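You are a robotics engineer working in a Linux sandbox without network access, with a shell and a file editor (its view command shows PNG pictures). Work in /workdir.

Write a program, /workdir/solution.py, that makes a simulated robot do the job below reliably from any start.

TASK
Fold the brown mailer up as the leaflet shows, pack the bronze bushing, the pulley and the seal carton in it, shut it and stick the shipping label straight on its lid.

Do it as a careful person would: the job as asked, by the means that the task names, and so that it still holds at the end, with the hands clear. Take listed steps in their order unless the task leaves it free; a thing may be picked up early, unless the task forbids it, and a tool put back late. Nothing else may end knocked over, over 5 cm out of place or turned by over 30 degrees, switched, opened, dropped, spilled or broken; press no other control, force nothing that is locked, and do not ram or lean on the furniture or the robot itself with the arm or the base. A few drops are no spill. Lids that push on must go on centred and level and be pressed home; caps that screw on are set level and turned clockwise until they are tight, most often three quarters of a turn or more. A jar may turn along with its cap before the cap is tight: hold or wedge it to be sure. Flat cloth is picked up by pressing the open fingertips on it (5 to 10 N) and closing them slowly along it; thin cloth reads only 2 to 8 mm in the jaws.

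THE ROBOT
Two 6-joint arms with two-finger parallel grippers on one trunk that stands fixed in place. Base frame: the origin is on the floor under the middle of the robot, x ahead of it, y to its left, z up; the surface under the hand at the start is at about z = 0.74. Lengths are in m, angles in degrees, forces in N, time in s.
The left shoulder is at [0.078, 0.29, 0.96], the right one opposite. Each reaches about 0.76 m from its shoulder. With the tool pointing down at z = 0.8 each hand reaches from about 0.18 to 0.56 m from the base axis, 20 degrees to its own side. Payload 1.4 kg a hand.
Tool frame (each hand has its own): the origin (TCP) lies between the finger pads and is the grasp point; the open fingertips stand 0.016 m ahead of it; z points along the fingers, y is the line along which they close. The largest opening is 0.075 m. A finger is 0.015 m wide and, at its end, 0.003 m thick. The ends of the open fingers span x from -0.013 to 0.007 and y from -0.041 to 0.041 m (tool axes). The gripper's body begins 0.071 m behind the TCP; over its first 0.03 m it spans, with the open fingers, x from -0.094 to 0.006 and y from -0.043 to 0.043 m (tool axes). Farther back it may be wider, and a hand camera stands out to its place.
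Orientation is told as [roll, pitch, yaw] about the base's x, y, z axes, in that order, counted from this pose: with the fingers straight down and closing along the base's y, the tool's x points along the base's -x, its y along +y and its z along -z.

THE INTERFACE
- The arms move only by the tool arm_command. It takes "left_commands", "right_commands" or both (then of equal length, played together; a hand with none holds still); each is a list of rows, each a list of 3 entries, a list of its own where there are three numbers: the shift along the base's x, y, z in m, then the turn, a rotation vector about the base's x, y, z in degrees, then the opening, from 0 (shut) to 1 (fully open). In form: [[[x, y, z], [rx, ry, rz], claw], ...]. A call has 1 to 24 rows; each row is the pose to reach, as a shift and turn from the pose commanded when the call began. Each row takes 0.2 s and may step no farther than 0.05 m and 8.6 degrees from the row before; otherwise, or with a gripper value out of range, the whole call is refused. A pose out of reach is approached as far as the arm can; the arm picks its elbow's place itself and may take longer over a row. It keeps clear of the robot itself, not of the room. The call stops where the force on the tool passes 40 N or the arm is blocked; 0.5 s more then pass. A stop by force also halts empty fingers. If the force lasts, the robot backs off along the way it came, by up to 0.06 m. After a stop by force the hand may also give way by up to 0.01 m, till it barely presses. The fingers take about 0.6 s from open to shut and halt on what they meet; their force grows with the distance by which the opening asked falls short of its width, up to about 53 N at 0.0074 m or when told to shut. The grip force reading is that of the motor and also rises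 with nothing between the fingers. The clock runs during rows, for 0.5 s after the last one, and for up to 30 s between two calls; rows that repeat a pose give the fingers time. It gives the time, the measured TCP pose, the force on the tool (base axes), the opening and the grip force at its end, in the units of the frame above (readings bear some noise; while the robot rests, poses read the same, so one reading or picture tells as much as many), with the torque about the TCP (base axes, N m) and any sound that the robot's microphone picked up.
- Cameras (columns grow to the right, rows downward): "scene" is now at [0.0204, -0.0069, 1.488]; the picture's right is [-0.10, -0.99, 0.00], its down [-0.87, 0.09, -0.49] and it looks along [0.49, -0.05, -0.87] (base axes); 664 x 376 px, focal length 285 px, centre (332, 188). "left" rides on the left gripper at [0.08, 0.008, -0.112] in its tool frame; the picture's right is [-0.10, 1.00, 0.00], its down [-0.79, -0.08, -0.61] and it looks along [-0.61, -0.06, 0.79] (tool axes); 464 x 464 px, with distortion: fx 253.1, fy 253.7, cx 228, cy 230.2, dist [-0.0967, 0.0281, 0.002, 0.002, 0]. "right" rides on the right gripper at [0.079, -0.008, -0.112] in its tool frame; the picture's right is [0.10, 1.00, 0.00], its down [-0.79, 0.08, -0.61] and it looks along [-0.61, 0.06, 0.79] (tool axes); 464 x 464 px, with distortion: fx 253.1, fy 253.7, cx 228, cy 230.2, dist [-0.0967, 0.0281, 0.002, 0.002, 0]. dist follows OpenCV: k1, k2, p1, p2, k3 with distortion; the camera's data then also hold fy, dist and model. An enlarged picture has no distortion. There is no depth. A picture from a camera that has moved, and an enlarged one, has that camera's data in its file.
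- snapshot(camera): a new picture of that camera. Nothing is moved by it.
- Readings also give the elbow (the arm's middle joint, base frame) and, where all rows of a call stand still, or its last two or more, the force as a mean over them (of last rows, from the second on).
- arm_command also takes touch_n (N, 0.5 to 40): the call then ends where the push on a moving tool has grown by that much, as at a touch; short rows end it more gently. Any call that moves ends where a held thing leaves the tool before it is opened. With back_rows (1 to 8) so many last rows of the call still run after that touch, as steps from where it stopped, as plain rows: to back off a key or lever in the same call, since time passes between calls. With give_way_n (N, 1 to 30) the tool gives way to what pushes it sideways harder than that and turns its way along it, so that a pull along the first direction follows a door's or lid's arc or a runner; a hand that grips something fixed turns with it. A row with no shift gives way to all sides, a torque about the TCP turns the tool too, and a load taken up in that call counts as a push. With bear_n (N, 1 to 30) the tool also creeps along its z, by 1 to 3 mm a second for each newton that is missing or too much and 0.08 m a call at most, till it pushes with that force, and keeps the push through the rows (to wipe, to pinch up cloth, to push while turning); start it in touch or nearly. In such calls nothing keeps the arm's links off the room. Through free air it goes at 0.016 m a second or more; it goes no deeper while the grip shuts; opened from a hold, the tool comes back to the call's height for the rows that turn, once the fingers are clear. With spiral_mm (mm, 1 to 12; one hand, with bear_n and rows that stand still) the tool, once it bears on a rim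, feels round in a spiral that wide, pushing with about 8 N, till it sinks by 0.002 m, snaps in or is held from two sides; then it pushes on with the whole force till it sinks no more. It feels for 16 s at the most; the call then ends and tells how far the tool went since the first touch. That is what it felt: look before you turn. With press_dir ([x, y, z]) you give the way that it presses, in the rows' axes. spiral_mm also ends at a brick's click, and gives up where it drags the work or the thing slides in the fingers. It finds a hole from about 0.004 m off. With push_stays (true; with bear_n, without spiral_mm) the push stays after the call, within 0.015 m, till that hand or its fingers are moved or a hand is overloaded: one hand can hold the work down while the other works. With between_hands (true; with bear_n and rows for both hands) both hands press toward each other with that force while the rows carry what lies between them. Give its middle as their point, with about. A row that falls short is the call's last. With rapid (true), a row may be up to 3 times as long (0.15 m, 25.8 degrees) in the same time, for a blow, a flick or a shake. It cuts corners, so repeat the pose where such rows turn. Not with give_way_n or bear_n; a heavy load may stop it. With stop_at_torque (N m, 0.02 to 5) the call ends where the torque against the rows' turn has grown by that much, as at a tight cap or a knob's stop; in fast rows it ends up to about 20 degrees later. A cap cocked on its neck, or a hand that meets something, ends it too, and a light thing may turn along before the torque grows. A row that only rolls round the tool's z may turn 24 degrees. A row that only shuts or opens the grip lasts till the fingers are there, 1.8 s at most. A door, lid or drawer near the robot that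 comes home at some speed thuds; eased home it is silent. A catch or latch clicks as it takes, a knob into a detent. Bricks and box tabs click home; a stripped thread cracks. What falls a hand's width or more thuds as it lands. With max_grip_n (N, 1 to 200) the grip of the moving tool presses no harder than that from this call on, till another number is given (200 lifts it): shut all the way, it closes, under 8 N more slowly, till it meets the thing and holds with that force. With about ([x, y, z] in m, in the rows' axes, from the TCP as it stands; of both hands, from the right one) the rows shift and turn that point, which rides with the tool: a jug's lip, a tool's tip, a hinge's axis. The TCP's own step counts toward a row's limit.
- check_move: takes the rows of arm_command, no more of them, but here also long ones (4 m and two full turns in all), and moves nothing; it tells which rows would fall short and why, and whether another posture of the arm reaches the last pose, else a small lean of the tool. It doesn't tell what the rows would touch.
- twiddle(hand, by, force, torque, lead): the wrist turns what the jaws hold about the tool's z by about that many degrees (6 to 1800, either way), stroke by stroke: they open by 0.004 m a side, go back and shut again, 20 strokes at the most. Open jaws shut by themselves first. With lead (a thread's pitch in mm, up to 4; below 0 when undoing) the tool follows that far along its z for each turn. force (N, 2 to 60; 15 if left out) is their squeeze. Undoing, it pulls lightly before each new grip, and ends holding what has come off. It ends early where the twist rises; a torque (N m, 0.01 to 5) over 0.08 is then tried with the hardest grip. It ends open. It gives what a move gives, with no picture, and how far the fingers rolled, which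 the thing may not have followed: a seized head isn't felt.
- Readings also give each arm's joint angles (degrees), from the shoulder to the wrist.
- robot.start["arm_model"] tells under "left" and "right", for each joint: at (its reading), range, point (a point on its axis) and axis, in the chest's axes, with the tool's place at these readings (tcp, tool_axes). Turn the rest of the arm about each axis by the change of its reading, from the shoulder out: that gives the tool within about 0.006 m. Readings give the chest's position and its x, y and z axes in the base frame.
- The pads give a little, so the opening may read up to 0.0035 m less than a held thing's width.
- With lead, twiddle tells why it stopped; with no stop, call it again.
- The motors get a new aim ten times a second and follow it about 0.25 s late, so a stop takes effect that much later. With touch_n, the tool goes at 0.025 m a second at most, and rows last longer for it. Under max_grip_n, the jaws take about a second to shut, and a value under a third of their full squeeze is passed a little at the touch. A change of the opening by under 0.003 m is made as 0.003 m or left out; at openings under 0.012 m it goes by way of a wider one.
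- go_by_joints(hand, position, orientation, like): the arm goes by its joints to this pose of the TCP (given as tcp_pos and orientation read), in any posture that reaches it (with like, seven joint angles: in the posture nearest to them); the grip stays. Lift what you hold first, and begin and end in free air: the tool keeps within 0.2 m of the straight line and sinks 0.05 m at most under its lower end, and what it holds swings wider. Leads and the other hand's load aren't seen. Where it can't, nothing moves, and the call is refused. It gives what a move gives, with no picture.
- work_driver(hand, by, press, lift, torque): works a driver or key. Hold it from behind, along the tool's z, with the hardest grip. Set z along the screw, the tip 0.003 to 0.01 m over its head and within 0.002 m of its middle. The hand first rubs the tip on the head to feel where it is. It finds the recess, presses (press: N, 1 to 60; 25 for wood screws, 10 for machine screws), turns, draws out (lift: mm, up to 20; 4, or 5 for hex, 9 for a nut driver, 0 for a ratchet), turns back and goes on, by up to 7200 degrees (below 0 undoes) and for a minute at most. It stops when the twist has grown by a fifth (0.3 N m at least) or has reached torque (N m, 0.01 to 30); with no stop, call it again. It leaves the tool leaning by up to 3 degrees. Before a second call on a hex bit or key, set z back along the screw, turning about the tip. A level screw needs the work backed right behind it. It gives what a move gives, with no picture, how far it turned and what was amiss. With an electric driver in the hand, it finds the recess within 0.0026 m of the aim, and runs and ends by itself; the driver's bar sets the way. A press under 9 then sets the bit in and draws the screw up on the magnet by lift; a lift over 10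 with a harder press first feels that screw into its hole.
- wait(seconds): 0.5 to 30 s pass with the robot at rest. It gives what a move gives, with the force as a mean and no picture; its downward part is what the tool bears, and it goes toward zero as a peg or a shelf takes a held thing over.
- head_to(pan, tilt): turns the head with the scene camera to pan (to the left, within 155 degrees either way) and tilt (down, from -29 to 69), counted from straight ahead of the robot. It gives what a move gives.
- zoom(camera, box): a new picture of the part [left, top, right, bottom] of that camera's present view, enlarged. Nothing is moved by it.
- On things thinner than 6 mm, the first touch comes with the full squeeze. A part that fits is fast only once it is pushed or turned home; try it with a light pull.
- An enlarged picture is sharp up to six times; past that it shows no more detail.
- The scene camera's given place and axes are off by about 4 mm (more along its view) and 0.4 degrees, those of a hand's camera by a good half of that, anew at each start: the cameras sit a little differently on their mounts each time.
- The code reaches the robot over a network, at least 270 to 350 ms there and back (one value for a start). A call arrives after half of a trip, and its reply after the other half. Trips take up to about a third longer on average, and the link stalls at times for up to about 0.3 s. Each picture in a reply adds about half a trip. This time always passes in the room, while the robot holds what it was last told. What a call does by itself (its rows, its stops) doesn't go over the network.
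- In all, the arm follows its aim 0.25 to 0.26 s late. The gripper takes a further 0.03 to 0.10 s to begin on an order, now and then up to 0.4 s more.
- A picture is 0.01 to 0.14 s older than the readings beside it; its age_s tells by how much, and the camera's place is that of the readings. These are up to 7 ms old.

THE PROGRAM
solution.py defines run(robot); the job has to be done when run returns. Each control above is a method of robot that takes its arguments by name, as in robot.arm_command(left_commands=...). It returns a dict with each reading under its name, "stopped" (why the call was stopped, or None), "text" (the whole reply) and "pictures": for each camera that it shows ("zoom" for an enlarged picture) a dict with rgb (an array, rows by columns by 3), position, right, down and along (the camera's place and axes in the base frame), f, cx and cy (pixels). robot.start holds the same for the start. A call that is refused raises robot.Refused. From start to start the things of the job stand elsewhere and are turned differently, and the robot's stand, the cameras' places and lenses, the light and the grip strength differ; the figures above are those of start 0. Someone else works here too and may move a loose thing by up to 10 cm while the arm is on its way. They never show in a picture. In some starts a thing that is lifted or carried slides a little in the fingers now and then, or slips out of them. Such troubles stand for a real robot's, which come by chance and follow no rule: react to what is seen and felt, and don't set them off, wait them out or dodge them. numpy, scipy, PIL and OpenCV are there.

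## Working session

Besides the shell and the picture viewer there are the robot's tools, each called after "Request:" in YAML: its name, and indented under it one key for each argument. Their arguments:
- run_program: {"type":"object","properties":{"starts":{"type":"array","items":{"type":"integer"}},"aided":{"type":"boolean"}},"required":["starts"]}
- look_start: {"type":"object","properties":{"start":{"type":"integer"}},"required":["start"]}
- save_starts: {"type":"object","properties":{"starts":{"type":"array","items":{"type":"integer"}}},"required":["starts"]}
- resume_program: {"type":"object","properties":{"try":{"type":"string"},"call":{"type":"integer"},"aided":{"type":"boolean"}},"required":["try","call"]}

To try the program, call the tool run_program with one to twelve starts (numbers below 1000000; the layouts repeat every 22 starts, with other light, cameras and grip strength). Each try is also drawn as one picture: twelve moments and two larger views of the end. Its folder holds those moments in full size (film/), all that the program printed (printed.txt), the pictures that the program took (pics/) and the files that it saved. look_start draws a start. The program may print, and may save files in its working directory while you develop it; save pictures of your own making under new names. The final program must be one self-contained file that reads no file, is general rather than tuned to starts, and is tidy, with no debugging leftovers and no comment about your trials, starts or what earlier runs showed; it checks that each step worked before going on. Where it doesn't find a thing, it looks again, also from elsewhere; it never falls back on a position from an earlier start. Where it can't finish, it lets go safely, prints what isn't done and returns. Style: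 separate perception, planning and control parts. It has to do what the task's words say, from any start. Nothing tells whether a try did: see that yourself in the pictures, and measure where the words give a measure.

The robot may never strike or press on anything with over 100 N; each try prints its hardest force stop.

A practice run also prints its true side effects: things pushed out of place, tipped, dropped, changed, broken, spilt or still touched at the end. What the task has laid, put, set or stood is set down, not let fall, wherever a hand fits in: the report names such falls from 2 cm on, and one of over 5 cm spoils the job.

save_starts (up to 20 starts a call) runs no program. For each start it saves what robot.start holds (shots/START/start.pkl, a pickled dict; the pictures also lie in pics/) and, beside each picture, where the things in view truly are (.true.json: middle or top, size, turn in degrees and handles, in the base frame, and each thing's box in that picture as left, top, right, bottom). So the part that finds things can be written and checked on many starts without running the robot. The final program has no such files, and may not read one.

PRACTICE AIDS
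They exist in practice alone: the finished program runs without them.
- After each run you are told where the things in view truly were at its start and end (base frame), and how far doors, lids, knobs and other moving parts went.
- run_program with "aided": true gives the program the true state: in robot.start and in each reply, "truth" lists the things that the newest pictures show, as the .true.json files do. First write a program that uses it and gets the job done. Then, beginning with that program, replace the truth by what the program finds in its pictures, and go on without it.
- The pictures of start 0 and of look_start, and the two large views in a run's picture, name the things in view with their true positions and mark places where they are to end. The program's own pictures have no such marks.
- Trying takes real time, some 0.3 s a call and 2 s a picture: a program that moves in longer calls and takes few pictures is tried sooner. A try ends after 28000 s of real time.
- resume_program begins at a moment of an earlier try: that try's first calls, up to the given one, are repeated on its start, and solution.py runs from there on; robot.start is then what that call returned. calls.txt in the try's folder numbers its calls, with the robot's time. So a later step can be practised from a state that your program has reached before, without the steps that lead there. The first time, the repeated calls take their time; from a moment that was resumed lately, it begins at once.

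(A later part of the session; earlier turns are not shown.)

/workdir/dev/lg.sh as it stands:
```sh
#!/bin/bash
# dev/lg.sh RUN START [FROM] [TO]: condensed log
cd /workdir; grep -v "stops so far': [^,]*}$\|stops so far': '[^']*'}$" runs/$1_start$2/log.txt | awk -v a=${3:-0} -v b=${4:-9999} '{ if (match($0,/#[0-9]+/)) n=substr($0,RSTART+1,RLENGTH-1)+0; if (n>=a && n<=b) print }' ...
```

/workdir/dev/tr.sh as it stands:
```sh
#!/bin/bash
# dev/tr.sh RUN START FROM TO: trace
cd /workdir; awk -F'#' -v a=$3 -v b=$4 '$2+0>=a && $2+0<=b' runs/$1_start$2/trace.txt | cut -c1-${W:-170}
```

```bash
cd /workdir && cat src/62_strokes.py
```

```text
# ======================================================================================
# Planning: attitudes and ways of the hands
# ======================================================================================


class Touch(NamedTuple):
    """A waypoint of a stroke of the shut fingertips, which leaves the tool's attitude to the planner."""
    place: np.ndarray
    mailers: list  # the shapes that the mailer may have by then
    toward: np.ndarray = NO_PUSH  # the way in which the fingertips face the card
    force: float = 0.0
    back: float = 0.0  # how far the tool is drawn back along its length
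    attitudes: np.ndarray = None  # the only tool axes allowed


def sample_attitudes(count=110, steepest=72):
    """Tool axes spread evenly over all leans and rolls."""
    leans = np.degrees(np.arccos(np.linspace(1, cos(steepest), count)))
    return np.array([
        leaning((cos(137.5 * n), sin(137.5 * n)), lean, (cos(roll), sin(roll)))
        for n, lean in enumerate(leans) for roll in range(0, 360, 18)
    ])


ATTITUDES = sample_attitudes()
NEARBY_TURNS = Rotation.from_rotvec(np.random.default_rng(0).normal(0, 5 * DEG, (200, 3))).as_matrix()


def tips_for(touch, axes):
    """The fingertips' middle when their leading corner is at a touch's place."""
    lead = np.tanh(3 * touch.toward @ axes)
    corner = np.stack([1.5 + 5.5 * lead[..., 0], 3 * lead[..., 1], np.full(lead.shape[:-1], touch.back / MM)], -1) * MM
    return touch.place - (axes @ corner[..., None])[..., 0]


def shortfall(room, scale):
    """A cost that grows with the room that is missing, at the worst place and at all of them."""
    missing = (np.minimum(room, 0) / scale) ** 2
    return 0.7 * missing.max(-1) + 0.3 * missing.sum(-1)


def padded(balls):
    """Balls of an arm, grown by their share of the gap that the two arms keep."""
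    return np.concatenate([balls[..., :3], balls[..., 3:] + np.minimum(1.4 * balls[..., 3:], 0.02)], -1)


def strain(chain, joints, push):
    """The cost of a push: the soft joints have to be commanded far beyond their posture."""
    bend = chain.push_torques(joints, push) / SERVO_STIFFNESS
    commanded = chain.balls(joints + bend, 0.0)[:-12]
    return ((np.linalg.norm(bend) / (15 * DEG)) ** 2 + shortfall(room_to_body(commanded), 2.5 * MM)
            + (max(4 - chain.margin(joints + bend), 0) / 1.5) ** 2)


def clear_of(aim):
    """Where a hand waits before it takes an aim, and after it."""
    return raised(drawn_back(aim, 0.05), 0.02)._replace(push=NO_PUSH)


def require_room(hand, cost, limit=150):
    if cost > limit:
        raise Failure(f"the {hand} hand has no room for its work")


class Planner:
    """Finds attitudes and ways that keep an arm within its reach and off everything that it is not to touch."""

    def __init__(self, arms, belief):
        self.arms, self.belief = arms, belief
        self.target = None  # the thing that a hand is to come close to

    def obstacles(self):
        """Balls that fill what stands on the table."""
        balls = [np.zeros(4)]
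        for name, sighting in self.belief.things.items():
            if name == LABEL:
                rows = (0.025, 0.05, 0.085) if name == self.target else (-0.02, 0.01, 0.05, 0.085)
                balls += [np.r_[sighting.at((x, y, -0.023)), 0.022 if name == self.target else 0.03] for x in (-0.04, 0, 0.04) for y in rows]
            elif name != self.target and is_inside(self.belief.mailer(), sighting):
                balls += [np.r_[point, 0.0] for point in sighting.at(SHAPES[name] * [0.65, 0.65, 0] + 8 * MM * UP)]
            elif name != self.target:
                balls.append(np.r_[sighting.place, 0.025])
        return np.array(balls)

    def idle(self, hand):
        """The balls of an arm at rest."""
        return self.swept(hand, [rest_aim(hand)])

    def costs(self, hand, tips, axes, width, mailers, others=None, caution=1.0, leeway=0.0):
        """How bad poses are (under 1: good, over 20: unfit), and their joint readings.

        Caution multiplies the room that the hand keeps behind its fingertips; leeway is more room all round, for each pose.
        """
        arm = self.arms[hand]
        others = self.arms[other(hand)].balls() if others is None else others
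        joints = arm.postures(tips, axes)
        margins = np.minimum(arm.chain.margin(joints), np.nan_to_num(arm.chain.solve(tips, axes)[:, 2] / DEG) - 22)
        costs, fit = np.full(len(tips), np.inf), margins > 3
        if not fit.any():
            return costs, joints
        shape = hand_balls(width)
        spare, leeway = caution * np.clip(0.12 * (-shape[:, 2] - 4 * MM), 0, 8 * MM), np.broadcast_to(leeway, len(tips))[:, None]
        costs[fit] = (np.maximum(14 - margins[fit], 0) / 4) ** 2 + 0.5 * (1 + axes[fit, 2, 2])
        balls, links = carried(shape, tips[fit], axes[fit]), arm.chain.link_balls(joints[fit])
        numbers = np.flatnonzero(fit)

        def add(cost):
            """Add to the costs, and drop the poses that have become hopeless."""
            nonlocal numbers, balls, links
            costs[numbers] += cost
            keep = costs[numbers] < 40 + 2 * costs[numbers].min()
            costs[numbers[~keep]] += 1000
            numbers, balls, links = numbers[keep], balls[keep], links[keep]

        def forward():
            return np.concatenate([balls, links[:, :5]], 1)

        def large():
            return np.concatenate([balls[:, shape[:, 3] > 5 * MM], links], 1)

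        add(shortfall(balls[..., 2] - balls[..., 3] - 2 * spare / caution - leeway[numbers] - TABLE_Z, 3 * MM) + shortfall(room_to_body(forward()), 4 * MM)
            + shortfall(self.belief.table.back - 0.01 - large()[..., 0] - large()[..., 3], 5 * MM)
            + shortfall(np.linalg.norm(links[:, 5:, :3] - balls[:, -1:, :3], axis=2) - 0.085, 5 * MM))
        rods = [ends @ np.swapaxes(axes[numbers], 1, 2) + tips[numbers, None] for ends in hand_rods(width)]
        add(np.max([shortfall(-m.pierced(*rods), 1.5 * MM) for m in mailers], 0))
        spares = np.r_[spare, [caution * 13 * MM] * 5] + leeway[numbers]
        add(np.max([shortfall(m.distance(forward()[..., :3]) - forward()[..., 3] - spares, 3 * MM) for m in mailers], 0))
        add(shortfall(gaps(padded(large()), padded(others[others[:, 3] > 5 * MM])), 5 * MM))
        add(shortfall(gaps(forward(), self.obstacles()) - np.maximum(leeway[numbers], 12 * MM), 3 * MM))
        return costs, joints

    def choose(self, hand, sequences, shapes, others=None, penalties=0.0):
        """The cost and the number of the best of some sequences of aims, at whose stages the mailer has given shapes."""
        worst = np.zeros(len(sequences))
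        for aims, mailers in zip(zip(*sequences), shapes):
            tips, axes, widths, _ = map(np.array, zip(*aims))
            costs, joints = self.costs(hand, tips, axes, widths.max(), mailers, others)
            costs += [strain(CHAINS[hand], q, aim.push) if aim.push.any() and cost < 100 else 0 for aim, q, cost in zip(aims, joints, costs)]
            worst = np.maximum(worst, costs)
        return (worst + penalties).min(), int((worst + penalties).argmin())

    def stroke(self, hand, phases, others=None):
        """The aims of the best way through the touches, phase by phase."""
        total, postures, history = np.zeros(1), None, []
        for touch in sum(phases, []):
            axes = ATTITUDES if touch.attitudes is None else touch.attitudes
            tips = tips_for(touch, axes)
            costs, joints = self.costs(hand, tips, axes, 0.0, touch.mailers, others)
            best = np.argsort(costs)[:min(500, (costs < 1000).sum())]
            if len(best) == 0:
                raise Failure(f"the {hand} hand finds no way to {np.round(touch.place, 3)}")
            steps = np.zeros((1, len(best))) if postures is None else cdist(postures, joints[best]) / DEG
            steps = (steps / 22) ** 2 + (np.maximum(steps - 28, 0) / 4) ** 2
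            ways = total[:, None] + steps
            total, postures = ways.min(0) + costs[best], joints[best]
            history.append((axes[best], ways.argmin(0), costs[best], tips[best], touch))
        aims, worst, index = [], 0.0, total.argmin()
        for axes, before, costs, tips, touch in history[::-1]:
            aims.append(Aim(tips[index], axes[index], 0.0, touch.force * touch.toward))
            worst, index = max(worst, costs[index]), before[index]
        require_room(hand, worst)
        return [[aims.pop() for _ in phase] for phase in phases]

    def swept(self, hand, aims):
        """The larger balls that an arm fills on its way through aims."""
        arm = self.arms[hand]
        balls = np.vstack([arm.balls(arm.postures(aim.tip, aim.axes), aim.width) for aim in aims])
        return balls[balls[:, 3] > 5 * MM]

    def hold(self, hand, places, force, mailers, others):
        """The best way to hold the card down at one of some places while the other arm works."""
        chain, options = CHAINS[hand], []

        def rate(place, axes, count):
            tips = tips_for(Touch(place, None, -UP), axes)
            costs, joints = self.costs(hand, tips, axes, 0.0, mailers, others, 1.8)
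            best = np.argsort(costs)[:min(count, (costs < 1000).sum())]
            ways_up = [share * (0.02 * UP - 0.05 * axes[best, :, 2]) for share in (0.35, 0.7, 1)]
            costs = costs[best] + np.max([self.costs(hand, tips[best] + way, axes[best], 0.0, mailers[:1], None, 1.8)[0] for way in ways_up], 0)
            for cost, index in zip(costs, best):
                options.append((cost + strain(chain, joints[index], -force * UP), place, Aim(tips[index], axes[index], 0.0)))
            options.sort(key=lambda option: option[0])

        for place in places:
            rate(place, ATTITUDES[ATTITUDES[:, 2, 2] < -cos(52)], 30)
        for _, place, aim in options[:4]:
            rate(place, NEARBY_TURNS @ aim.axes, 10)
        require_room(hand, options[0][0] if options else np.inf, 600)
        return options[0][2]

    def route(self, hand, aim, low=False):
        """Aims between which the arm can swing joint by joint from where it is to another aim; with a load, low ones."""
        arm, mailers = self.arms[hand], [self.belief.mailer(), self.belief.mailer(self.belief.seen)]
        here, width = arm.aim(), max(aim.width or 0.0, arm.width)
        start, goal = arm.row.wanted, arm.joints_for(aim.tip, aim.axes)
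        if goal is None:
            raise Failure(f"the {hand} hand cannot reach {np.round(aim.tip, 3)}")

        def rate(joints):
            tips, axes = arm.poses(joints)
            apart = np.minimum(np.linalg.norm(tips - here.tip, axis=1), np.linalg.norm(tips - aim.tip, axis=1))
            costs = self.costs(hand, tips, axes, width, mailers, leeway=np.clip(0.25 * apart, 0.002, 0.03))[0]
            return np.clip(costs - 1.5, 0, 500) + low * np.maximum(tips[:, 2] - max(here.tip[2], aim.tip[2]) - 0.04, 0) / 0.1

        def edge_cost(first, second):
            return rate(np.linspace(first, second, 3 + int(np.abs(second - first).max() / (4 * DEG)))[1:-1]).sum()

        if edge_cost(start, goal) < 0.3:
            return [aim]
        handy = [ready_aim(hand)] + [shifted(end, far) for end in (here, aim) for shifted in (raised, drawn_back) for far in (0.04, 0.08, 0.14)]
        handy = np.array([arm.postures(point.tip, point.axes) for point in handy])
        random = np.random.default_rng(0)
        scattered = start + random.uniform(size=(200, 1)) * (goal - start) + random.normal(size=(200, 6)) * [18, 20, 22, 22, 22, 12] * DEG
        handy, scattered = (joints[arm.chain.margin(joints) > 6] for joints in (handy, scattered))
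        postures = np.vstack([start, goal, handy, scattered[rate(scattered) <= 0.3 * low][:40]])
        tips, axes = arm.poses(postures)
        return [Aim(tips[number], axes[number], aim.width) for number in cheapest_path(postures, edge_cost)[1:-1]] + [aim]


def cheapest_path(postures, edge_cost, patience=150):
    """The numbers of the postures on the best way from the first to the second; edges are rated as they come up."""
    weights = 0.3 + cdist(postures, postures, "chebyshev") / (40 * DEG)
    rated = np.zeros(weights.shape, bool)
    while True:
        before = dijkstra(np.where(rated | (rated.sum() < 2 * patience), weights, np.inf), indices=0, return_predecessors=True)[1]
        path = [1]
        while path[0] != 0:
            path.insert(0, before[path[0]])
        unrated = [(a, b) for a, b in zip(path, path[1:]) if not rated[a, b]]
        if not unrated:
            return path
        for a, b in unrated:
            weights[a, b] = weights[b, a] = weights[a, b] + edge_cost(postures[a], postures[b])
            rated[a, b] = rated[b, a] = True
```

```bash
cd /workdir && cat src/50_rig.py
```

```text
# ======================================================================================
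# Control: moving the fingertips to true poses with soft arms
# ======================================================================================

NO_PUSH = np.zeros(3)
ROWS_PER_CALL = 24


class Stopped(Failure):
    """The robot ended a move early."""


def row_of(stop):
    """The number of the row in which a call was stopped."""
    found = re.search(r"row (\d+)", stop)
    return int(found[1]) if found else 1


class Aim(NamedTuple):
    """A waypoint of the fingertips' middle. What is None stays as it was; a push must be repeated."""
    tip: np.ndarray = None
    axes: np.ndarray = None
    width: float = None
    push: np.ndarray = NO_PUSH


def raised(aim, height):
    return aim._replace(tip=aim.tip + height * UP)


def drawn_back(aim, distance):
    return aim._replace(tip=aim.tip - distance * aim.axes[:, 2])


class Row(NamedTuple):
    """One step of an arm: the joint readings wanted and the command that brings them about."""
    wanted: np.ndarray
    command: np.ndarray
    width: float
    push: np.ndarray
    sliding: np.ndarray  # which way each joint last slid, -1 to 1


class Arm:
    def __init__(self, hand, belief, reply):
        self.hand, self.chain, self.belief = hand, CHAINS[hand], belief
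        self.read(reply)
        self.row = Row(self.joints, self.joints, min(self.width, JAW_SPAN), NO_PUSH, np.zeros(6))
        self.adrift = False  # whether a stop has left the robot's command to this arm uncertain

    def read(self, reply):
        self.joints = np.delete(reply[self.hand + "_joint angles"], 2) * DEG
        self.width = reply[self.hand + "_gripper_width"]
        self.force = np.array(reply[self.hand + "_contact_force"])

    def stay_here(self):
        self.row = Row(self.joints, self.joints, self.row.width, NO_PUSH, np.zeros(6))
        self.adrift = True

    def errors(self, joints, push):
        """True joint angles less those read, while the fingertips push with a force."""
        bending = self.belief.mean[FLEX[self.hand]] * self.chain.push_torques(joints, push)
        return self.belief.joint_errors(self.hand, joints) - bending

    def pose_at(self, joints, push=NO_PUSH):
        tip, axes = self.chain.tip(joints + self.errors(joints, push))
        return tip + self.belief.mean[BASE_SHIFT[self.hand]], axes

    def pose(self):
        """Where the fingertips are."""
        return self.pose_at(self.joints, self.row.push)

    def aim(self):
        """Where the fingertips were last sent."""
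        return Aim(*self.pose_at(self.row.wanted, self.row.push), self.row.width, self.row.push)

    def postures(self, tips, axes):
        """About the joint readings for many poses at once."""
        return self.chain.solve(tips - self.belief.mean[BASE_SHIFT[self.hand]], axes) - self.belief.mean[OFFSETS[self.hand]]

    def poses(self, joints):
        """About the fingertips' poses for many joint readings at once."""
        tips, axes = self.chain.tips(joints + self.belief.mean[OFFSETS[self.hand]])
        return tips + self.belief.mean[BASE_SHIFT[self.hand]], axes

    def joints_for(self, tip, axes, push=NO_PUSH):
        """The joint readings at which the fingertips truly have a pose, or None."""
        true = self.chain.solve(tip - self.belief.mean[BASE_SHIFT[self.hand]], axes)
        if np.isnan(true).any():
            return None
        joints = true - self.errors(true - self.errors(true, push), push)
        return joints if self.chain.margin(joints) > 0 else None

    def balls(self, joints=None, width=None):
        """The room that the arm takes up, now or at other readings."""
        joints, width = self.joints if joints is None else joints, self.width if width is None else width
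        return self.chain.balls(joints + self.errors(joints, NO_PUSH), width) + np.r_[self.belief.mean[BASE_SHIFT[self.hand]], 0]

    def row_after(self, last, wanted, width, push):
        sliding = np.clip(last.sliding + (wanted - last.wanted) / (0.25 * DEG), -1, 1)
        command = wanted + sliding * self.chain.friction(wanted) + self.chain.push_torques(wanted, push) / SERVO_STIFFNESS
        return Row(wanted, command, width, push, sliding)

    def line(self, last, start, end, count):
        """Rows along a straight line between two aims."""
        rows, swing = [], log_rot(end.axes @ start.axes.T)
        for share in np.arange(1, count + 1) / count:
            tip, push = start.tip + share * (end.tip - start.tip), start.push + share * (end.push - start.push)
            wanted = self.joints_for(tip, exp_rot(share * swing) @ start.axes, push)
            if wanted is None:
                raise Failure(f"the {self.hand} hand cannot reach {np.round(tip, 3)}")
            last = self.row_after(last, wanted, start.width + share * (end.width - start.width), push)
            rows.append(last)
        return rows

    def sweep(self, last, wanted, width):
        """Rows along a straight line of the joints."""
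        first, count = last, int(np.abs(wanted - last.wanted).max() / (6 * DEG)) + 1
        rows = []
        for share in np.arange(1, count + 1) / count:
            last = self.row_after(last, first.wanted + share * (wanted - first.wanted), width, NO_PUSH)
            rows.append(last)
        return rows

    def miss(self):
        """From the fingertips to their aim, along the tool's axes."""
        tip, axes = self.pose()
        return (self.aim().tip - tip) @ axes

    def correction(self):
        """A row that takes out, with the wrist, what the sticking of the joints has left across the tool."""
        row, change = self.row, np.zeros(6)
        slopes = self.chain.tip_slopes(self.joints)[3:5] @ self.pose()[1][:, :2]
        change[3:5] = np.linalg.solve(slopes @ slopes.T + 1e-4 * np.eye(2), slopes @ self.miss()[:2])
        moved = np.abs(change) > 0.15 * DEG
        onward = moved & (change * row.sliding > 0)
        command = np.where(onward, row.command + change, row.command)
        command = np.where(moved & ~onward, self.joints + change + np.sign(change) * self.chain.friction(self.joints), command)
        return row._replace(command=command, sliding=np.where(moved, np.sign(change), row.sliding))

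    def step_between(self, first, second):
        """The shift and turn (degrees) of the commanded TCP from one row to another."""
        (start, start_axes), (end, end_axes) = (self.chain.forward(row.command)[:2] for row in (first, second))
        return end - start, log_rot(end_axes @ start_axes.T) / DEG


class Rig:
    """The robot's controls, in true poses."""

    def __init__(self, robot, belief):
        self.robot = robot
        self.arms = {hand: Arm(hand, belief, robot.start) for hand in HANDS}
        self.clicks = 0

    def call(self, control, **arguments):
        try:
            reply = getattr(self.robot, control)(**arguments)
        except self.robot.Refused as refusal:
            raise Stopped(str(refusal))
        for arm in self.arms.values():
            arm.read(reply)
        self.clicks += "click" in str(reply.get("heard"))
        return reply

    def play(self, rows, hold=0, may_slip=0, **options):
        """Run rows for one or both hands, then rest for some more."""
        count = max(map(len, rows.values())) + hold
        rows = {hand: self.led(hand_rows + hand_rows[-1:] * (count - len(hand_rows))) for hand, hand_rows in rows.items()}
        steps = self.shortened([self.arms[hand] for hand in rows], zip(*rows.values()))
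        while steps:
            part, steps = steps[:ROWS_PER_CALL], steps[ROWS_PER_CALL:]
            done = [[self.arms[hand].row for hand in rows]] + part
            reply = self.send(dict(zip(rows, zip(*part))), options)
            trouble = reply["stopped"] or next((f"{key}: {reply[key]}" for key in reply if "reach" in key), None)
            if trouble:
                number = min(row_of(trouble), len(part))
                left = dict(zip(rows, map(list, zip(*done[number:] + steps))))
                left = {hand: left.get(hand, [arm.row]) for hand, arm in self.arms.items()}
                for hand, row in zip(rows, done[number - 1]):
                    self.arms[hand].row = row
                for hand in self.arms if reply["stopped"] else rows:
                    self.arms[hand].stay_here()
                if may_slip and "held thing left" in trouble:
                    return self.play(left, 1, may_slip - 1, **options)
                raise Stopped(trouble)
        return reply

    def send(self, rows, options):
        commands = {
            hand + "_commands": [
                [*(v.tolist() for v in self.arms[hand].step_between(self.arms[hand].row, row)), float(np.clip(row.width / JAW_SPAN, 0, 1))]
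                for row in hand_rows
            ]
            for hand, hand_rows in rows.items()
        }
        reply = self.call("arm_command", **commands, **options)
        for hand, hand_rows in rows.items():
            self.arms[hand].row = hand_rows[-1]
        return reply

    @staticmethod
    def led(rows):
        """The same rows with the slow wrist joints commanded a little early."""
        return [a._replace(command=a.command + WRIST_DELAY * (b.wanted - a.wanted)) for a, b in zip(rows, rows[1:] + rows[-1:])]

    @staticmethod
    def shortened(arms, steps):
        """The same steps, with those divided that are longer than the robot allows."""
        result, last = [], [arm.row for arm in arms]
        for step in steps:
            sizes = [arm.step_between(a, b) for arm, a, b in zip(arms, last, step)]
            count = 1 + int(max(max(np.linalg.norm(shift) / 0.046, np.linalg.norm(swing) / 8.0) for shift, swing in sizes))
            for share in np.arange(1, count + 1) / count:
                result.append([b._replace(command=a.command + share * (b.command - a.command)) for a, b in zip(last, step)])
            last = step
        return result

    def move_together(self, paths, step=20 * MM, spin=5.0, hold=0, **options):
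        """Lead the hands through equally many aims, in straight lines of at most step and spin a row."""
        starts = {hand: self.arms[hand].aim() for hand in paths}
        rows = {hand: [self.arms[hand].row] for hand in paths}
        for aims in zip(*paths.values()):
            ends, count = {}, 1
            for (hand, start), aim in zip(starts.items(), aims):
                end = ends[hand] = Aim(*(old if new is None else new for old, new in zip(start, aim)))
                count = max(count, np.linalg.norm(end.tip - start.tip) / step, np.linalg.norm(end.push - start.push) / 4,
                            np.linalg.norm(log_rot(end.axes @ start.axes.T)) / DEG / spin)
            for hand in paths:
                rows[hand] += self.arms[hand].line(rows[hand][-1], starts[hand], ends[hand], int(np.ceil(count - 0.01)))
            starts = ends
        return self.play({hand: rows[hand][1:] for hand in paths}, hold, **options)

    def move(self, hand, *aims, **options):
        return self.move_together({hand: aims}, **options)

    def approach(self, hand, aim):
        """Go to an aim next to something, slowly at the last, and settle there."""
        way = aim.tip - self.arms[hand].aim().tip
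        if np.linalg.norm(way) > 0.02:
            self.move(hand, aim._replace(tip=aim.tip - 0.015 * unit(way)))
        self.move(hand, aim, step=5 * MM, hold=2)
        self.settle(hand)

    def swing(self, routes, hold=0):
        """Take hands through free air by way of far-off aims, joint by joint."""
        rows = {}
        for hand, aims in routes.items():
            arm = self.arms[hand]
            rows[hand] = [arm.row]
            for aim in aims:
                wanted, last = arm.joints_for(aim.tip, aim.axes), rows[hand][-1]
                if wanted is None:
                    raise Failure(f"the {hand} hand cannot reach {np.round(aim.tip, 3)}")
                rows[hand] += [last] + arm.sweep(last, wanted, last.width if aim.width is None else aim.width)
        self.play({hand: hand_rows[2:] for hand, hand_rows in rows.items()}, hold)

    def settle(self, *hands, within=1.2 * MM, tries=3):
        """Work hands that hang free closer to their aims."""
        for _ in range(tries):
            arms = [self.arms[hand] for hand in hands]
            rows = {arm.hand: [arm.correction()] for arm in arms if np.linalg.norm(arm.miss()[:2]) > within}
            if not rows:
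                return
            self.play(rows, hold=1)

    def view(self, name, box=None):
        """A new picture of a camera, or of a part of its field."""
        if box is None:
            picture = self.robot.snapshot(camera=name)["pictures"][name]
        else:
            picture = self.robot.zoom(camera=name, box=[int(round(side)) for side in box])["pictures"]["zoom"]
        return View(name, picture, {hand: arm.joints for hand, arm in self.arms.items()},
                    {hand: arm.width for hand, arm in self.arms.items()})

    def turn_head(self, pan, tilt):
        self.call("head_to", pan=pan, tilt=tilt)

    def wait(self, seconds):
        self.call("wait", seconds=seconds)

    def resync(self, hand):
        """After a stop, make the robot's command to a free arm agree with the arm's readings again."""
        reply, arm = self.call("wait", seconds=0.5), self.arms[hand]
        arm.stay_here()
        self.call("go_by_joints", hand=hand, position=list(reply[hand + "_tcp_pos"]),
                  orientation=list(reply[hand + "_orientation"]), like=list(reply[hand + "_joint angles"]))
        arm.adrift = False
```

```bash
cd /workdir && sed -n 1,300p src/64_folds.py
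```

```text
# ======================================================================================
# Planning: the folds
#
# Card springs back about half way, so every crease is bent nearly flat onto itself.
# Places on the card are given in mm of the flat blank.
# ======================================================================================

SIGN = {"left": -1, "right": 1, "front": -1, "back": 1}


def far_spots(side):
    """Where the bottom may be held down while the other hand works at one side."""
    return [(-SIGN[side] * x, y) for x in (60, 40, 20) for y in (-15, 15)]


def touch_on(mailer, panel, spot, folds, force=0.0, shapes=None):
    """A touch on a panel's outer face when the mailer has some other folds; shapes are what to keep off."""
    shape = mailer.folded(folds)
    mailers = [shape] if shapes is None else [mailer.folded(other_folds) for other_folds in shapes]
    return Touch(shape.on_panel(panel, *spot, -1.4), mailers, shape.face(panel), force)


def coming_to(touch, far=0.07):
    """Touches that bring the tool along its length to a first one."""
    return [touch._replace(back=far * share, force=0.0) for share in (1, 0.65, 0.35, 0.15, 0)]


class Pinch(NamedTuple):
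    """One finger stands on a crease, the other takes the flat flap's edge and lifts it as the tool tilts."""
    hinge: np.ndarray
    outward: np.ndarray
    length: float
    axes: np.ndarray
    tilt: float

    def aim(self, tilt, width, shift=NO_PUSH, push=NO_PUSH):
        rotation = turn(np.cross(self.outward, UP), tilt)
        return Aim(self.hinge + shift + rotation @ self.outward * width / 2, rotation @ self.axes, width, push)

    def hovering(self):
        return drawn_back(self.aim(0, JAW_SPAN, -0.007 * self.outward), 0.045)

    def leaving(self):
        return self.aim(25, self.length, 0.06 * UP)._replace(width=None)


PINCH_FORCE = 22.0
PINCHES = {  # spots on the crease, the way to the flap's edge, the flap's length
    "tuck flap": ([(-30, 214.2), (0, 214.2), (30, 214.2)], (0, 1), 57.6),
    "front wall": ([(-40, -51.7), (40, -51.7)], (0, -1), 62.9),
    "left inner wall": ([(-163, -28), (-163, 28)], (-1, 0), 62.6),
    "right inner wall": ([(163, -28), (163, 28)], (1, 0), 62.6),
}


def plan_pinch(planner, mailer, crease):
    """The hand and the pinch with which a flat flap is best bent up."""
    spots, outward, length = PINCHES[crease]
    outward = mailer.way(*outward, 0)
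    along, options = np.cross(outward, UP), []
    for tilt, hand in itertools.product((36, 44, 52), HANDS):
        ways = list(itertools.product(spots, (-1, 1), range(-30, 46, 10)))
        pinches = [Pinch(mailer.at(*spot, 2.8), outward, length * MM, leaning(side * along, lean, side * along), tilt) for spot, side, lean in ways]
        cost, number = planner.choose(
            hand, [[pinch.hovering()] + [pinch.aim(a, pinch.length + 4 * MM, 4 * MM * UP, -PINCH_FORCE * UP) for a in (-3, 20, tilt)] for pinch in pinches],
            [[mailer.folded({crease: a})] for a in (0, 0, 17, tilt - 3)], planner.idle(other(hand)),
            np.array([(way[2] / 30) ** 2 + 2000 * max(planner.belief.table.front + 0.015 - pinch.hinge[0], 0) for way, pinch in zip(ways, pinches)]),
        )
        options.append((cost + (52 - tilt) / 6, hand, pinches[number]))
    return best_option(options)


def best_option(options):
    """The hand and the plan of the cheapest of some options."""
    cost, hand, plan = min(options, key=lambda option: option[0])
    require_room(hand, cost)
    return hand, plan


def back_wall_touches(mailer):
    """Entry, lift, swing and over-bending: the finger goes under the tuck flap and the lid to the wall."""
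    start, lid, tuck = (mailer.angles[crease] for crease in ("back wall", "lid", "tuck flap"))
    brushed = {"left lid wing": 25, "left back ear": 25}

    def arc(angle):
        shape = {"back wall": max(angle, start), "lid": min(lid, 90 - angle), **(brushed if angle < 120 and start < 25 else {})}
        return touch_on(mailer, "back wall", (-72, 106), {"back wall": angle}, 0.025 * angle + 0.2, [shape])

    entry, lift = coming_to(arc(min(start - 14, 50))), []
    if start < 25:
        entry = coming_to(Touch(mailer.at(-90, 262, 6), [mailer]), 0.05)[::4]
        lift = [Touch(mailer.at(-64, 260, 6), [mailer])] + [
            touch_on(mailer, "tuck flap", (-60, 252), {"back wall": a, "lid": 0.45 * a, "tuck flap": tuck + a, **brushed}, 0.3) for a in (10, 20, 30)
        ] + [touch_on(mailer, "lid", (-70, 165), {"back wall": 42, "lid": 12, **brushed}, 0.7)]
    return [entry, lift, [arc(a) for a in (55, 70, 90, 110, 130)], [arc(a) for a in (140, 150, 158)]]


def front_wall_touches(mailer):
    """Entry, lift, swing and over-bending of the front wall."""
    start, x = mailer.angles["front wall"], -55  # near the hand that holds the blank, so that it does not turn

    def arc(angle):
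        ears = {side + " front ear": np.interp(angle, [134, 160], [0, -75]) for side in HANDS}
        shape = {"front wall": max(np.interp(angle, [30, 75, 180], [50, 75, 180]), start), **ears}
        return touch_on(mailer, "front wall", (x, -103), {"front wall": angle}, 0.026 * angle + 0.2, [shape])

    entry, lift = coming_to(arc(min(start - 14, 50))), []
    if start < 40:
        edge = -BOTTOM_Y - 63 * cos(start)
        entry = coming_to(Touch(mailer.at(x, edge - 12, 7), [mailer]), 0.05)[::4]
        lift = [Touch(mailer.at(x, edge + 10, 8), [mailer.folded({"front wall": 40})], mailer.way(0, 1, 0), 0.5), arc(30), arc(45)]
    return [entry, lift, [arc(a) for a in (60, 75, 90, 110, 130)], [arc(a) for a in (140, 150, 158)]]


def fold_reached(mailer, crease, tip):
    """The angle at which fingertips on its outer face hold a wall."""
    panel = PANELS[crease]
    rotation, shift = mailer.frames[panel.parent]
    arm = (tip - shift) @ rotation - panel.pivot
    out = arm @ np.cross(UP, panel.axis)
    return (np.arctan2(arm[2], out) / DEG + 90) % 360 - 90 + 7 * MM / np.hypot(arm[2], out) / DEG


def nudge_touches(mailer, end, x, height, goal):
    """Entry and push that set the front or the back wall at an angle; friction then holds it there."""
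    wall = end + " wall"
    start = mailer.angles[wall]
    way = np.sign(goal - start)

    def touch(angle, force=0.0):
        shape = mailer.folded({wall: angle})
        place = shape.on_panel(wall, x, SIGN[end] * (BOTTOM_Y + height), -1.4 * way)
        return Touch(place, [shape if way * (angle - start) > 0 else mailer], way * shape.face(wall), force)

    return [coming_to(touch(start - 14 * way), 0.05), [touch(start), touch((start + goal) / 2), touch(goal, 1.0)]]


def ear_touches(mailer, side, end):
    """Entry and fold of an ear."""
    ear, wall = f"{side} {end} ear", end + " wall"
    start, upright = mailer.angles[ear], mailer.angles[wall]
    heights = (12, 14, 24, 30, 20) if end == "front" else (17, 23, 28, 28, 20)  # pushed higher, the wall tips till the ear scrapes

    def spot(out, up):
        return SIGN[side] * (90 + out), SIGN[end] * (BOTTOM_Y + up)

    first, second = (
        touch_on(mailer, ear, spot(out, max(heights[0], 14)), {ear: start - behind}, 0.0, [{}, {ear: start - give, wall: upright - 4}])
        for behind, out, give in ((38, 50, 10), (22, 42, 0))
    )
    fold = [second]
    for angle in np.linspace(start - 4, 168, int((168 - start) / 15) + 2):
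        ahead = {ear: angle + np.interp(angle, [0, 70], [25, 0])}
        swayed = {**ahead, wall: np.interp(angle, [0, 50, 110, 150], [upright, 93, 93, 78])}
        force = (0.45 * max(angle, 0) + 6) / 36 * (angle > start)
        place = spot(36, np.interp(angle, [15, 48, 80, 108, 150], heights))
        fold.append(touch_on(mailer, ear, place, {ear: angle}, force, [ahead, swayed] if angle > 0 else [ahead]))
    return [coming_to(first), fold]


ROLL_Y = -22


def side_chain(side, outer, top, inner):
    return {side + " outer wall": outer, side + " wall top": top, side + " inner wall": inner}


def rolled_side(side):
    return {**side_chain(side, 90, 82, 98), side + " front ear": 90, side + " back ear": 90}


def roll_touches(planner, mailer, side):
    """Entry under the side's bent end, and the lift that stands the side up with its end hooked inward.

    A finger that slid inward under load would buckle the side; so it lifts the end, lets it spring back and takes it farther in.
    """
    sign, inner = SIGN[side], side + " inner wall"
    inward, outer = mailer.way(-sign, 0, 0), mailer.angles[side + " outer wall"]
    bent = mailer.angles[inner] + mailer.angles[side + " wall top"]

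    def touch(spot, *folds):
        shape = side_chain(side, *folds[:2], folds[2] + np.interp(folds[0], [6, 40], [20, 0]) * (spot > 30))
        return touch_on(mailer, inner, (sign * (163 + spot), ROLL_Y), side_chain(side, *folds), 40 / spot, [shape])

    def short_of(touch, shape):
        return touch._replace(place=touch.place - 0.012 * touch.toward, mailers=[shape], force=0.0)

    rises = ((6, 2, bent + 8), (14, 4, bent + 10), (24, 7, 30), (36, 10, 32), (48, 12, 34), (58, 12, 34))
    stands = ((36, 6, 24), (50, 10, 28), (64, 14, 32), (78, 18, 36), (88, 22, 36))
    lift = [touch(18, *folds) for folds in stands if folds[0] > min(outer, 75) + 3]
    lift[-1] = lift[-1]._replace(attitudes=astride_attitudes(planner, mailer, side))
    if outer < 20:
        sprung = mailer.folded(side_chain(side, 27, 4, 19))
        again = [short_of(touch(spot, 27, 4, 19), sprung) for spot in (44, 18)]
        lift = [touch(44, *folds) for folds in rises if folds[0] > outer + 3] + [touch(44, 40, 8, 26)] + again + lift
    if outer < 8:
        edge, sloping = 163 + 62.6 * cos(bent), ATTITUDES[ATTITUDES[:, :, 2] @ inward > sin(30)]
        entry = coming_to(Touch(mailer.at(sign * (edge + 10), ROLL_Y, 7), [mailer], inward, attitudes=sloping), 0.05)[::2]
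        under = mailer.at(sign * (edge - np.interp(bent, [12, 25], [5, 13])), ROLL_Y, 7)
        lift = [Touch(under, [mailer.folded(side_chain(side, 0, 0, bent + 8))], inward)] + lift
        lift[:4] = [touch._replace(attitudes=sloping) for touch in lift[:4]]
    else:
        first = touch_on(mailer, inner, (sign * (207 if outer < 20 else 181), ROLL_Y), {})
        entry, lift = coming_to(short_of(first, mailer), 0.05)[::2], [first] + lift
    return [entry, lift]


def astride_attitudes(planner, mailer, side):
    """The attitudes in which the jaws fit over a rolled side wall."""
    astride = np.array([mailer.tool((0, -sin(lean), cos(lean)), (0, camera, 0)) for lean in (0, 7, 14) for camera in (-1, 1)])
    tips = np.tile(mailer.at(SIGN[side] * 90, ROLL_Y, 24), (len(astride), 1))
    costs = planner.costs(side, tips, astride, 0.016, [mailer.folded(rolled_side(side))], planner.idle(other(side)))[0]
    return astride[costs <= costs.min() + 2]


def astride_touches(planner, mailer, side):
    """No entry and no lift, but a place over a side wall that is rolled already."""
    return [[], [Touch(mailer.at(SIGN[side] * 90, ROLL_Y, 90), [mailer], attitudes=astride_attitudes(planner, mailer, side))]]


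def roll_jaws(mailer, side, last):
    """From the lift's last aim: opening over the hooked end, pressing it level, and taking it down inside."""
    sign = SIGN[side]

    def jaws(inner, height, outer, inward=0.0, down=0.0):
        return Aim(mailer.at(sign * (inner + outer) / 2, ROLL_Y, height), last.axes, (outer - inner) * MM, mailer.way(-sign * inward, 0, -down))

    x, _, z = (last.tip - mailer.origin) @ mailer.axes / MM * [sign, 1, 1]
    over = [jaws(x, z, x + width, 1.5, 2) for width in (12, 24, 36)]
    level = [jaws(78, 76, 112, 1.5, 4), jaws(78, 69, 112, 1.5, 5), jaws(77, 62, 112, 1.5, 5)]
    down = [jaws(72, 54, 110, 0, 3), jaws(68, 44, 108, 0, 2), jaws(68, 30, 104, 0, 2), jaws(68, 18, 101, 0, 2), jaws(68, 9, 100, 0, 3), jaws(72, 8, 100, 0, 2)]
    return over, level, down, [jaws(74, 95, 104)]


def rehook(mailer, side, axes):
    """Tilted jaws that come astride a side which has sprung open again, and stand it up."""
    sign, outer, aims = SIGN[side], side + " outer wall", []
    for angle, tilt in [(angle, 118 - angle) for angle in np.linspace(min(mailer.angles[outer], 90) - 8, 89, 4)] + [(89, 0)]:
        rotation = turn(mailer.way(0, sign, 0), tilt)
        place = mailer.folded({outer: angle}).on_panel(outer, sign * 146, ROLL_Y, -1.4)
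        aims.append(Aim(place + rotation @ mailer.way(-sign * 0.018, 0, 0), rotation @ axes, 0.036))
    return aims


def wall_grip(mailer, x, camera, lean, push=NO_PUSH):
    """Open jaws astride the front wall."""
    return Aim(mailer.at(x, -BOTTOM_Y, 40), mailer.tool((sin(lean), 0, cos(lean)), (camera, 0, 0)), 0.04, push)


def plan_shift(planner, mailer, stand):
    """The hand and the aims that take the mailer to a stand by its front wall."""
    swing, start = wrap(stand.yaw - mailer.yaw), mailer.folded({"front wall": 90})
    stages = [start.moved(mailer.origin[:2] + share * (stand[:2] - mailer.origin[:2]), mailer.yaw + share * swing)
              for share in np.linspace(0, 1, int(abs(swing) / 10) + 2)]
    sequences = [[wall_grip(stage, *way) for stage in stages] for way in itertools.product((-40, -25, 25, 40), (-1, 1), (-35, -20, 0, 20, 35))]
    options = []
    for hand in HANDS:
        cost, number = planner.choose(hand, sequences, [[stage] for stage in stages], planner.idle(other(hand)))
        options.append((cost, hand, sequences[number]))
    return best_option(options)


def holder_room(planner, mailer, hand):
    """The least room that a hand needs to hold the front wall."""
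    return planner.swept(hand, [wall_grip(mailer, SIGN[hand] * 45, SIGN[hand], SIGN[hand] * 36)])


def plan_wall_hold(planner, mailer, hand, others):
    """A grip on the front wall that keeps the box still while the other hand works at the lid."""
    force = 10.0 if mailer.at(0, -BOTTOM_Y, 0)[0] > planner.belief.table.front else 2.0
    grips = [wall_grip(mailer, SIGN[hand] * x, camera, SIGN[hand] * lean, -force * UP)
             for x, camera, lean in itertools.product((28, 45), (-1, 1), (0, 12, 24, 36))]
    cost, number = planner.choose(hand, [[grip._replace(width=0.03), clear_of(grip)] for grip in grips], [[mailer]] * 2, others)
    require_room(hand, cost, 600)
    return grips[number]


def twisting(flap, stages, pushes, spot, slant, camera):
    """Aims for jaws on a flap's edge: coming, turning it through stages, letting go."""
    aims = []
    for stage, push in zip(stages, pushes):
        rotation = stage.frames[flap][0]
        out, across = rotation @ [sin(slant), cos(slant), 0], rotation @ [cos(slant), -sin(slant), 0]
        aims.append(Aim(stage.on_panel(flap, *spot), tool_axes(-out, camera * across), 0.006, push))
    first = aims[0]._replace(width=0.03)
    return [drawn_back(first, 0.04), first, *aims[1:]]


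def plan_tuck(planner, mailer, hand, others, top=138):
    """The twist that over-bends the tuck flap against the lid."""
    tuck, lid = mailer.angles["tuck flap"], mailer.angles["lid"]
    stages = [mailer.folded({"tuck flap": tuck + share * (top - tuck), "lid": lid + min(1, 1.3 * share) * (-72 - lid)})
              for share in np.linspace(0, 1, 9)]
    pushes = [-stage.face("lid") * 0.5 * min(number, 5) for number, stage in enumerate(stages)] + [NO_PUSH]
    stages.append(mailer.folded({"tuck flap": 71, "lid": lid - 3}))
    sequences = [twisting("tuck flap", stages, pushes, (SIGN[hand] * x, 247.8), SIGN[hand] * slant, camera)
                 for x, slant, camera in itertools.product((-15, 0, 20), (30, 38, 45, 52, 60), (-1, 1))]
    cost, number = planner.choose(hand, sequences, [[stage] for stage in stages[:1] + stages], others)
```

```bash
cd /workdir && cp -r src old/src_115 && diff <(sed -n '/^def ear_touches/,/^ROLL_Y/p' old/src_114/64_folds.py) <(sed -n '/^def ear_touches/,/^ROLL_Y/p' src/64_folds.py); cat dev/ed.py; cat dev/seg.py; cat dev/sum.sh; cat dev/dd.sh; cat dev/mk.py
```

```text
5c5
<     low = 12 if end == "front" else 17  # a higher push would tip the light front wall over till the ear scrapes
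---
>     heights = (12, 14, 24, 30, 20) if end == "front" else (17, 23, 28, 28, 20)  # pushed higher, the wall tips till the ear scrapes
11c11
<         touch_on(mailer, ear, spot(out, low + 2 * (end == "front")), {ear: start - behind}, 0.0, [{}, {ear: start - give, wall: upright - 4}])
---
>         touch_on(mailer, ear, spot(out, max(heights[0], 14)), {ear: start - behind}, 0.0, [{}, {ear: start - give, wall: upright - 4}])
19c19
<         place = spot(36, np.interp(angle, [5, 55, 90, 150], [low, 24, 30, 20]))
---
>         place = spot(36, np.interp(angle, [15, 48, 80, 108, 150], heights))
def sub(p,*pairs):
    p='/workdir/'+p; s=open(p).read()
    for a,b in zip(pairs[::2],pairs[1::2]):
        assert s.count(a)==1,(p,s.count(a),a[:70]); s=s.replace(a,b)
    open(p,'w').write(s)
def between(p,a,b,new):
    p='/workdir/'+p; s=open(p).read(); assert s.count(a)==1,(p,s.count(a),a); i=s.index(a); j=s.index(b,i+1) if b else len(s)
    open(p,'w').write(s[:i]+new+s[j:])
"""dev/seg.py RUN 'goal' [nth] starts...: trace lines of the nth attempt at a goal (from log call numbers)"""
import sys,re
run,goal,nth=sys.argv[1],sys.argv[2],int(sys.argv[3]); pat=sys.argv[4]
for s in sys.argv[5:]:
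    L=open(f'runs/{run}_start{s}/log.txt').read().splitlines()
    idx=[i for i,l in enumerate(L) if re.search(r'#\d+ > '+goal+'$',l)]
    if len(idx)<nth: continue
    i=idx[nth-1]; ind=len(L[i])-len(L[i].lstrip()); a=int(re.search(r'#(\d+)',L[i])[1]); b=9999
    for l in L[i+1:]:
        m=re.match(r'( *)#(\d+) look',l)
        if m and len(m[1])>ind: a=int(m[2])
        if m and len(m[1])<=ind: b=int(m[2]); break
    print('==',s)
    for l in open(f'runs/{run}_start{s}/trace.txt'):
        m=re.match(r'#(\d+)',l)
        if m and a<=int(m[1])<=b and re.search(pat,l) and ' 21' not in l.split('lag')[0][-6:]: print(l.rstrip()[:130])
#!/bin/bash
# dev/sum.sh RUN: troubles of each start
cd /workdir; for r in runs/$1_start*; do echo "$(basename $r): $(grep -h 'Trouble\|FAILED\|CRASH\|FINISHED' $r/log.txt | sed 's/^ *!! Trouble with //' | cut -c1-${W:-90} | uniq -c | sed 's/^ *1 //; s/^ *//' | tr '\n' '|' | cut -c1-600)"; done
#!/bin/bash
# dev/dd.sh RUN_startN [LAST] [python]: dry run from the end of the bearings
cd /workdir; m=$(grep -m1 "== laying out\|== making room" runs/$1/log.txt | grep -o "^#[0-9]*" | tr -d '#')
OMP_NUM_THREADS=1 OPENBLAS_NUM_THREADS=1 timeout 560 python3 dev/dry.py $1 $m ${2:-8} "Dev.step=1;$3" > tmp/dry_$1.txt 2>&1
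"python3 dev/mk.py LAST_STEP [RUN MARK] : builds a logging solution.py;  python3 dev/mk.py final : the plain program"
import sys,glob,pickle
def plain(): return ''.join(open(f).read() for f in sorted(glob.glob('/workdir/src/*.py')))
def source(last): return plain()+open('/workdir/dev/wrap.py').read()+'LAST=%s\n'%last
def blob(run,mark):
    d=(glob.glob('/workdir/runs/%s'%run)+glob.glob('/workdir/runs/%s_*'%run))[0]; return d,pickle.load(open(d+'/marks.pkl','rb'))[mark]
if __name__=='__main__':
    s=plain() if sys.argv[1]=='final' else source(sys.argv[1])
    if len(sys.argv)>2:
        d,b=blob(*sys.argv[2:4]); s+='\nRESUME='+repr(b)+'\n'; print(d.split('/')[-1],'call',sys.argv[3])
    if len(sys.argv)>4: s+=open(sys.argv[4]).read()
    compile(s,'solution.py','exec'); open('/workdir/solution.py','w').write(s)
```

```bash
cd /workdir && for s in 21 31 35 101; do echo "== $s"; W=170 bash dev/lg.sh 115 $s | grep -n -i -E "ear|easing" | head -24; done
```

```text
== 21
37:#291 == folding the ears (799 s)
38:#291 > the left back ear
41:  #305 > easing the back wall
44:#356 > the left front ear
45:  #356 > easing the front wall
48:#403 > the right back ear
52:#445 > the right front ear
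53:  #445 > easing the front wall
55:!! Trouble with the right front ear: the right hand is held up
== 31
29:#256 == folding the ears (681 s)
30:#256 > the left back ear
33:  #268 > easing the back wall
36:#316 > the left front ear
37:  #316 > easing the front wall
39:!! Trouble with the left front ear: the left hand is held up
41:#357 > the left front ear
42:  #357 > easing the front wall
45:#400 > the right back ear
47:#423 > the right front ear
60:  #539 EXTRA {'heard': 'click'}
67:  #588 EXTRA {'heard': 'click'}
== 35
32:#261 == folding the ears (679 s)
33:#261 > the left back ear
36:  #273 > easing the back wall
39:#317 > the left front ear
40:  #317 > easing the front wall
42:!! Trouble with the left front ear: the left hand is held up
44:#360 > the left front ear
45:  #360 > easing the front wall
48:#400 > the right back ear
50:#422 > the right front ear
63:  #535 EXTRA {'heard': 'click'}
69:  #582 EXTRA {'heard': 'click'}
== 101
31:#243 == folding the ears (640 s)
32:#243 > the left back ear
35:  #257 > easing the back wall
38:#304 > the left front ear
39:  #304 > easing the front wall
42:#346 > the right back ear
44:#370 > the right front ear
54:  #452 EXTRA {'heard': 'click'}
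61:  #506 EXTRA {'heard': 'click'}
```

```bash
cd /workdir && W=200 bash dev/lg.sh 115 31 300 430; bash dev/tr.sh 115 31 316 400 | cut -c1-200 | head -90
```

```text
#316 look p64 15s (401,133,-91) d(-1,0,0) lbe=98 l=-22 
#316 > the left front ear
  #316 > easing the front wall
  #334 look p67 5s (401,133,-91) d(-1,0,0) fw=81 
!! Trouble with the left front ear: the left hand is held up
#357 look p70 4s (405,131,-94) d(-0,-0,0) fw=96 lfe=5 
#357 > the left front ear
  #357 > easing the front wall
  #377 look p73 17s (405,131,-93) d(-1,-0,-0) fw=81 tf=19 
#400 look p76 10s (405,131,-93) d(-1,-0,-0) lfe=98 
#400 > the right back ear
#423 look p79 4s (405,131,-93) d(-1,-0,-0) bw=69 rbe=94 
#423 > the right front ear
#318 r [80 -10 67] lag[-0 0 2] F[2 -3 1] w0  
#320 r [55 -15 10] lag[-1 -0 3] F[4 -3 1] w0  
#321 r [53 -14 5] lag[1 -2 1] F[-2 2 14] w0  
#323 l [-63 -27 96] lag[0 2 -1] F[0 -0 1] w0  
#324 l [-58 -31 53] lag[2 1 1] F[-1 1 2] w0  
#325 l [-57 -31 46] lag[2 0 1] F[-0 -0 2] w0  
#326 l [-55 -32 45] lag[-0 1 1] F[0 -0 1] w0  
#327 l [-53 -52 47] lag[-1 -2 1] F[-0 5 -1] w0  fw=81
#328 l [-53 -53 46] lag[-2 -3 1] F[-0 4 -0] w0  
#329 l [-52 -31 47] lag[-3 1 -1] F[-1 -4 1] w0  
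#330 l [-61 -23 105] lag[-3 -0 0] F[1 0 -2] w0  
#331 r [79 -11 67] lag[0 1 2] F[-3 2 -0] w0  
#332 l [-369 -140 223] lag[4 -3 -3] F[-1 2 -1] w0  
#333 r [636 -134 219] lag[-2 -0 1] F[3 3 1] w0  
#336 r [75 -8 71] lag[0 0 -0] F[3 -3 -0] w0  
#338 r [57 -16 10] lag[-2 -0 3] F[1 0 2] w0  
#339 r [55 -17 3] lag[-0 0 2] F[-1 2 20] w0  
#341 l [-92 -123 75] lag[1 4 1] F[-0 3 -1] w0  
#342 l [-92 -108 19] lag[-0 2 -1] F[1 -1 2] w0  
#343 l [-92 -104 9] lag[-1 0 -0] F[1 -0 1] w0  
#344 l [-114 -76 10] lag[-2 -0 -1] F[1 -2 2] w0  fw=85 lfe=-27
#345 l [-130 -53 13] lag[0 2 1] F[1 -3 0] w0  fw=92 lfe=7
#346 l [-120 -45 16] lag[1 16 3] F[-0 -4 1] w0  fw=96 lfe=25
#347 l [-99 -42 24] lag[5 23 8] F[-4 -2 -3] w0 (405,131,-94) lfe=28
#348 l [-112 -41 97] lag[-2 -0 -0] F[2 0 -3] w0  lfe=5
#349 r [82 -7 72] lag[-1 1 1] F[-0 -1 -2] w0  
#350 l [-364 -143 220] lag[-2 -0 0] F[0 1 -2] w0  
#354 r [633 -137 218] lag[1 2 2] F[3 2 1] w0  
#359 r [95 -10 58] lag[-2 2 2] F[-0 -1 2] w0  
#361 r [57 -16 14] lag[-2 1 2] F[2 -2 0] w0  
#362 r [57 -17 5] lag[-2 2 3] F[1 -0 15] w0  
#364 l [-40 -18 89] lag[-2 2 2] F[-1 -4 0] w0  
#365 l [-53 -26 52] lag[-2 2 -0] F[0 0 2] w0  
#366 l [-55 -26 44] lag[-2 1 0] F[0 -1 1] w0  
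#367 l [-57 -27 43] lag[-0 1 1] F[0 0 2] w0  
#368 l [-59 -52 45] lag[2 -2 3] F[0 4 -1] w0 (405,131,-93) fw=81
#369 l [-59 -51 45] lag[2 -4 3] F[-0 5 -1] w0  
#370 l [-59 -52 45] lag[2 -5 3] F[-0 5 1] w0  
#371 l [-57 -26 44] lag[-1 0 1] F[-1 -4 1] w0  
#372 l [-40 -13 99] lag[1 -2 2] F[-0 -0 -1] w0  l=-24
#373 r [93 -7 60] lag[1 0 0] F[-2 3 -1] w0  
#374 l [-356 -171 218] lag[-4 4 2] F[-2 3 1] w0  tf=19
#376 r [637 -103 221] lag[2 -3 -1] F[1 -0 -1] w0  
#378 r [65 -24 75] lag[3 -2 -4] F[1 -1 2] w0  
#380 r [61 -11 10] lag[-1 1 1] F[2 -3 1] w0  
#381 r [59 -15 2] lag[0 5 3] F[-2 1 18] w0  
#383 l [-162 -96 72] lag[-1 6 2] F[-1 -1 2] w0  
#384 l [-134 -90 20] lag[0 3 1] F[-1 -0 2] w0  
#385 l [-129 -89 10] lag[0 2 2] F[0 -1 2] w0  
#386 l [-128 -88 11] lag[-1 1 1] F[-0 -1 2] w0  
#387 l [-128 -88 11] lag[-1 1 1] F[-1 -0 1] w0  
#388 l [-128 -85 10] lag[-1 -1 2] F[0 -1 1] w0  
#389 l [-125 -50 15] lag[0 1 -0] F[0 -4 1] w0  fw=84 lfe=18
#390 l [-116 -24 20] lag[0 2 0] F[0 -4 2] w0  fw=91 lfe=58
#391 l [-89 -22 30] lag[1 3 3] F[-2 3 -2] w0  fw=88 lfe=107
#392 l [-62 -40 18] lag[-0 10 3] F[-1 4 -1] w0  fw=86 lfe=168
#393 l [-60 -44 18] lag[1 5 2] F[-2 3 -1] w0  fw=81 lfe=172
#395 l [-106 -19 26] lag[-1 -1 -0] F[1 -2 2] w0  lfe=98
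#396 l [-127 -12 80] lag[-1 -2 2] F[1 1 -1] w0  
#397 r [71 -24 68] lag[-2 -1 3] F[-3 3 -2] w0  
#398 l [-356 -165 218] lag[-4 -1 2] F[0 0 -2] w0  
#399 r [638 -109 218] lag[0 2 2] F[1 1 1] w0  
```

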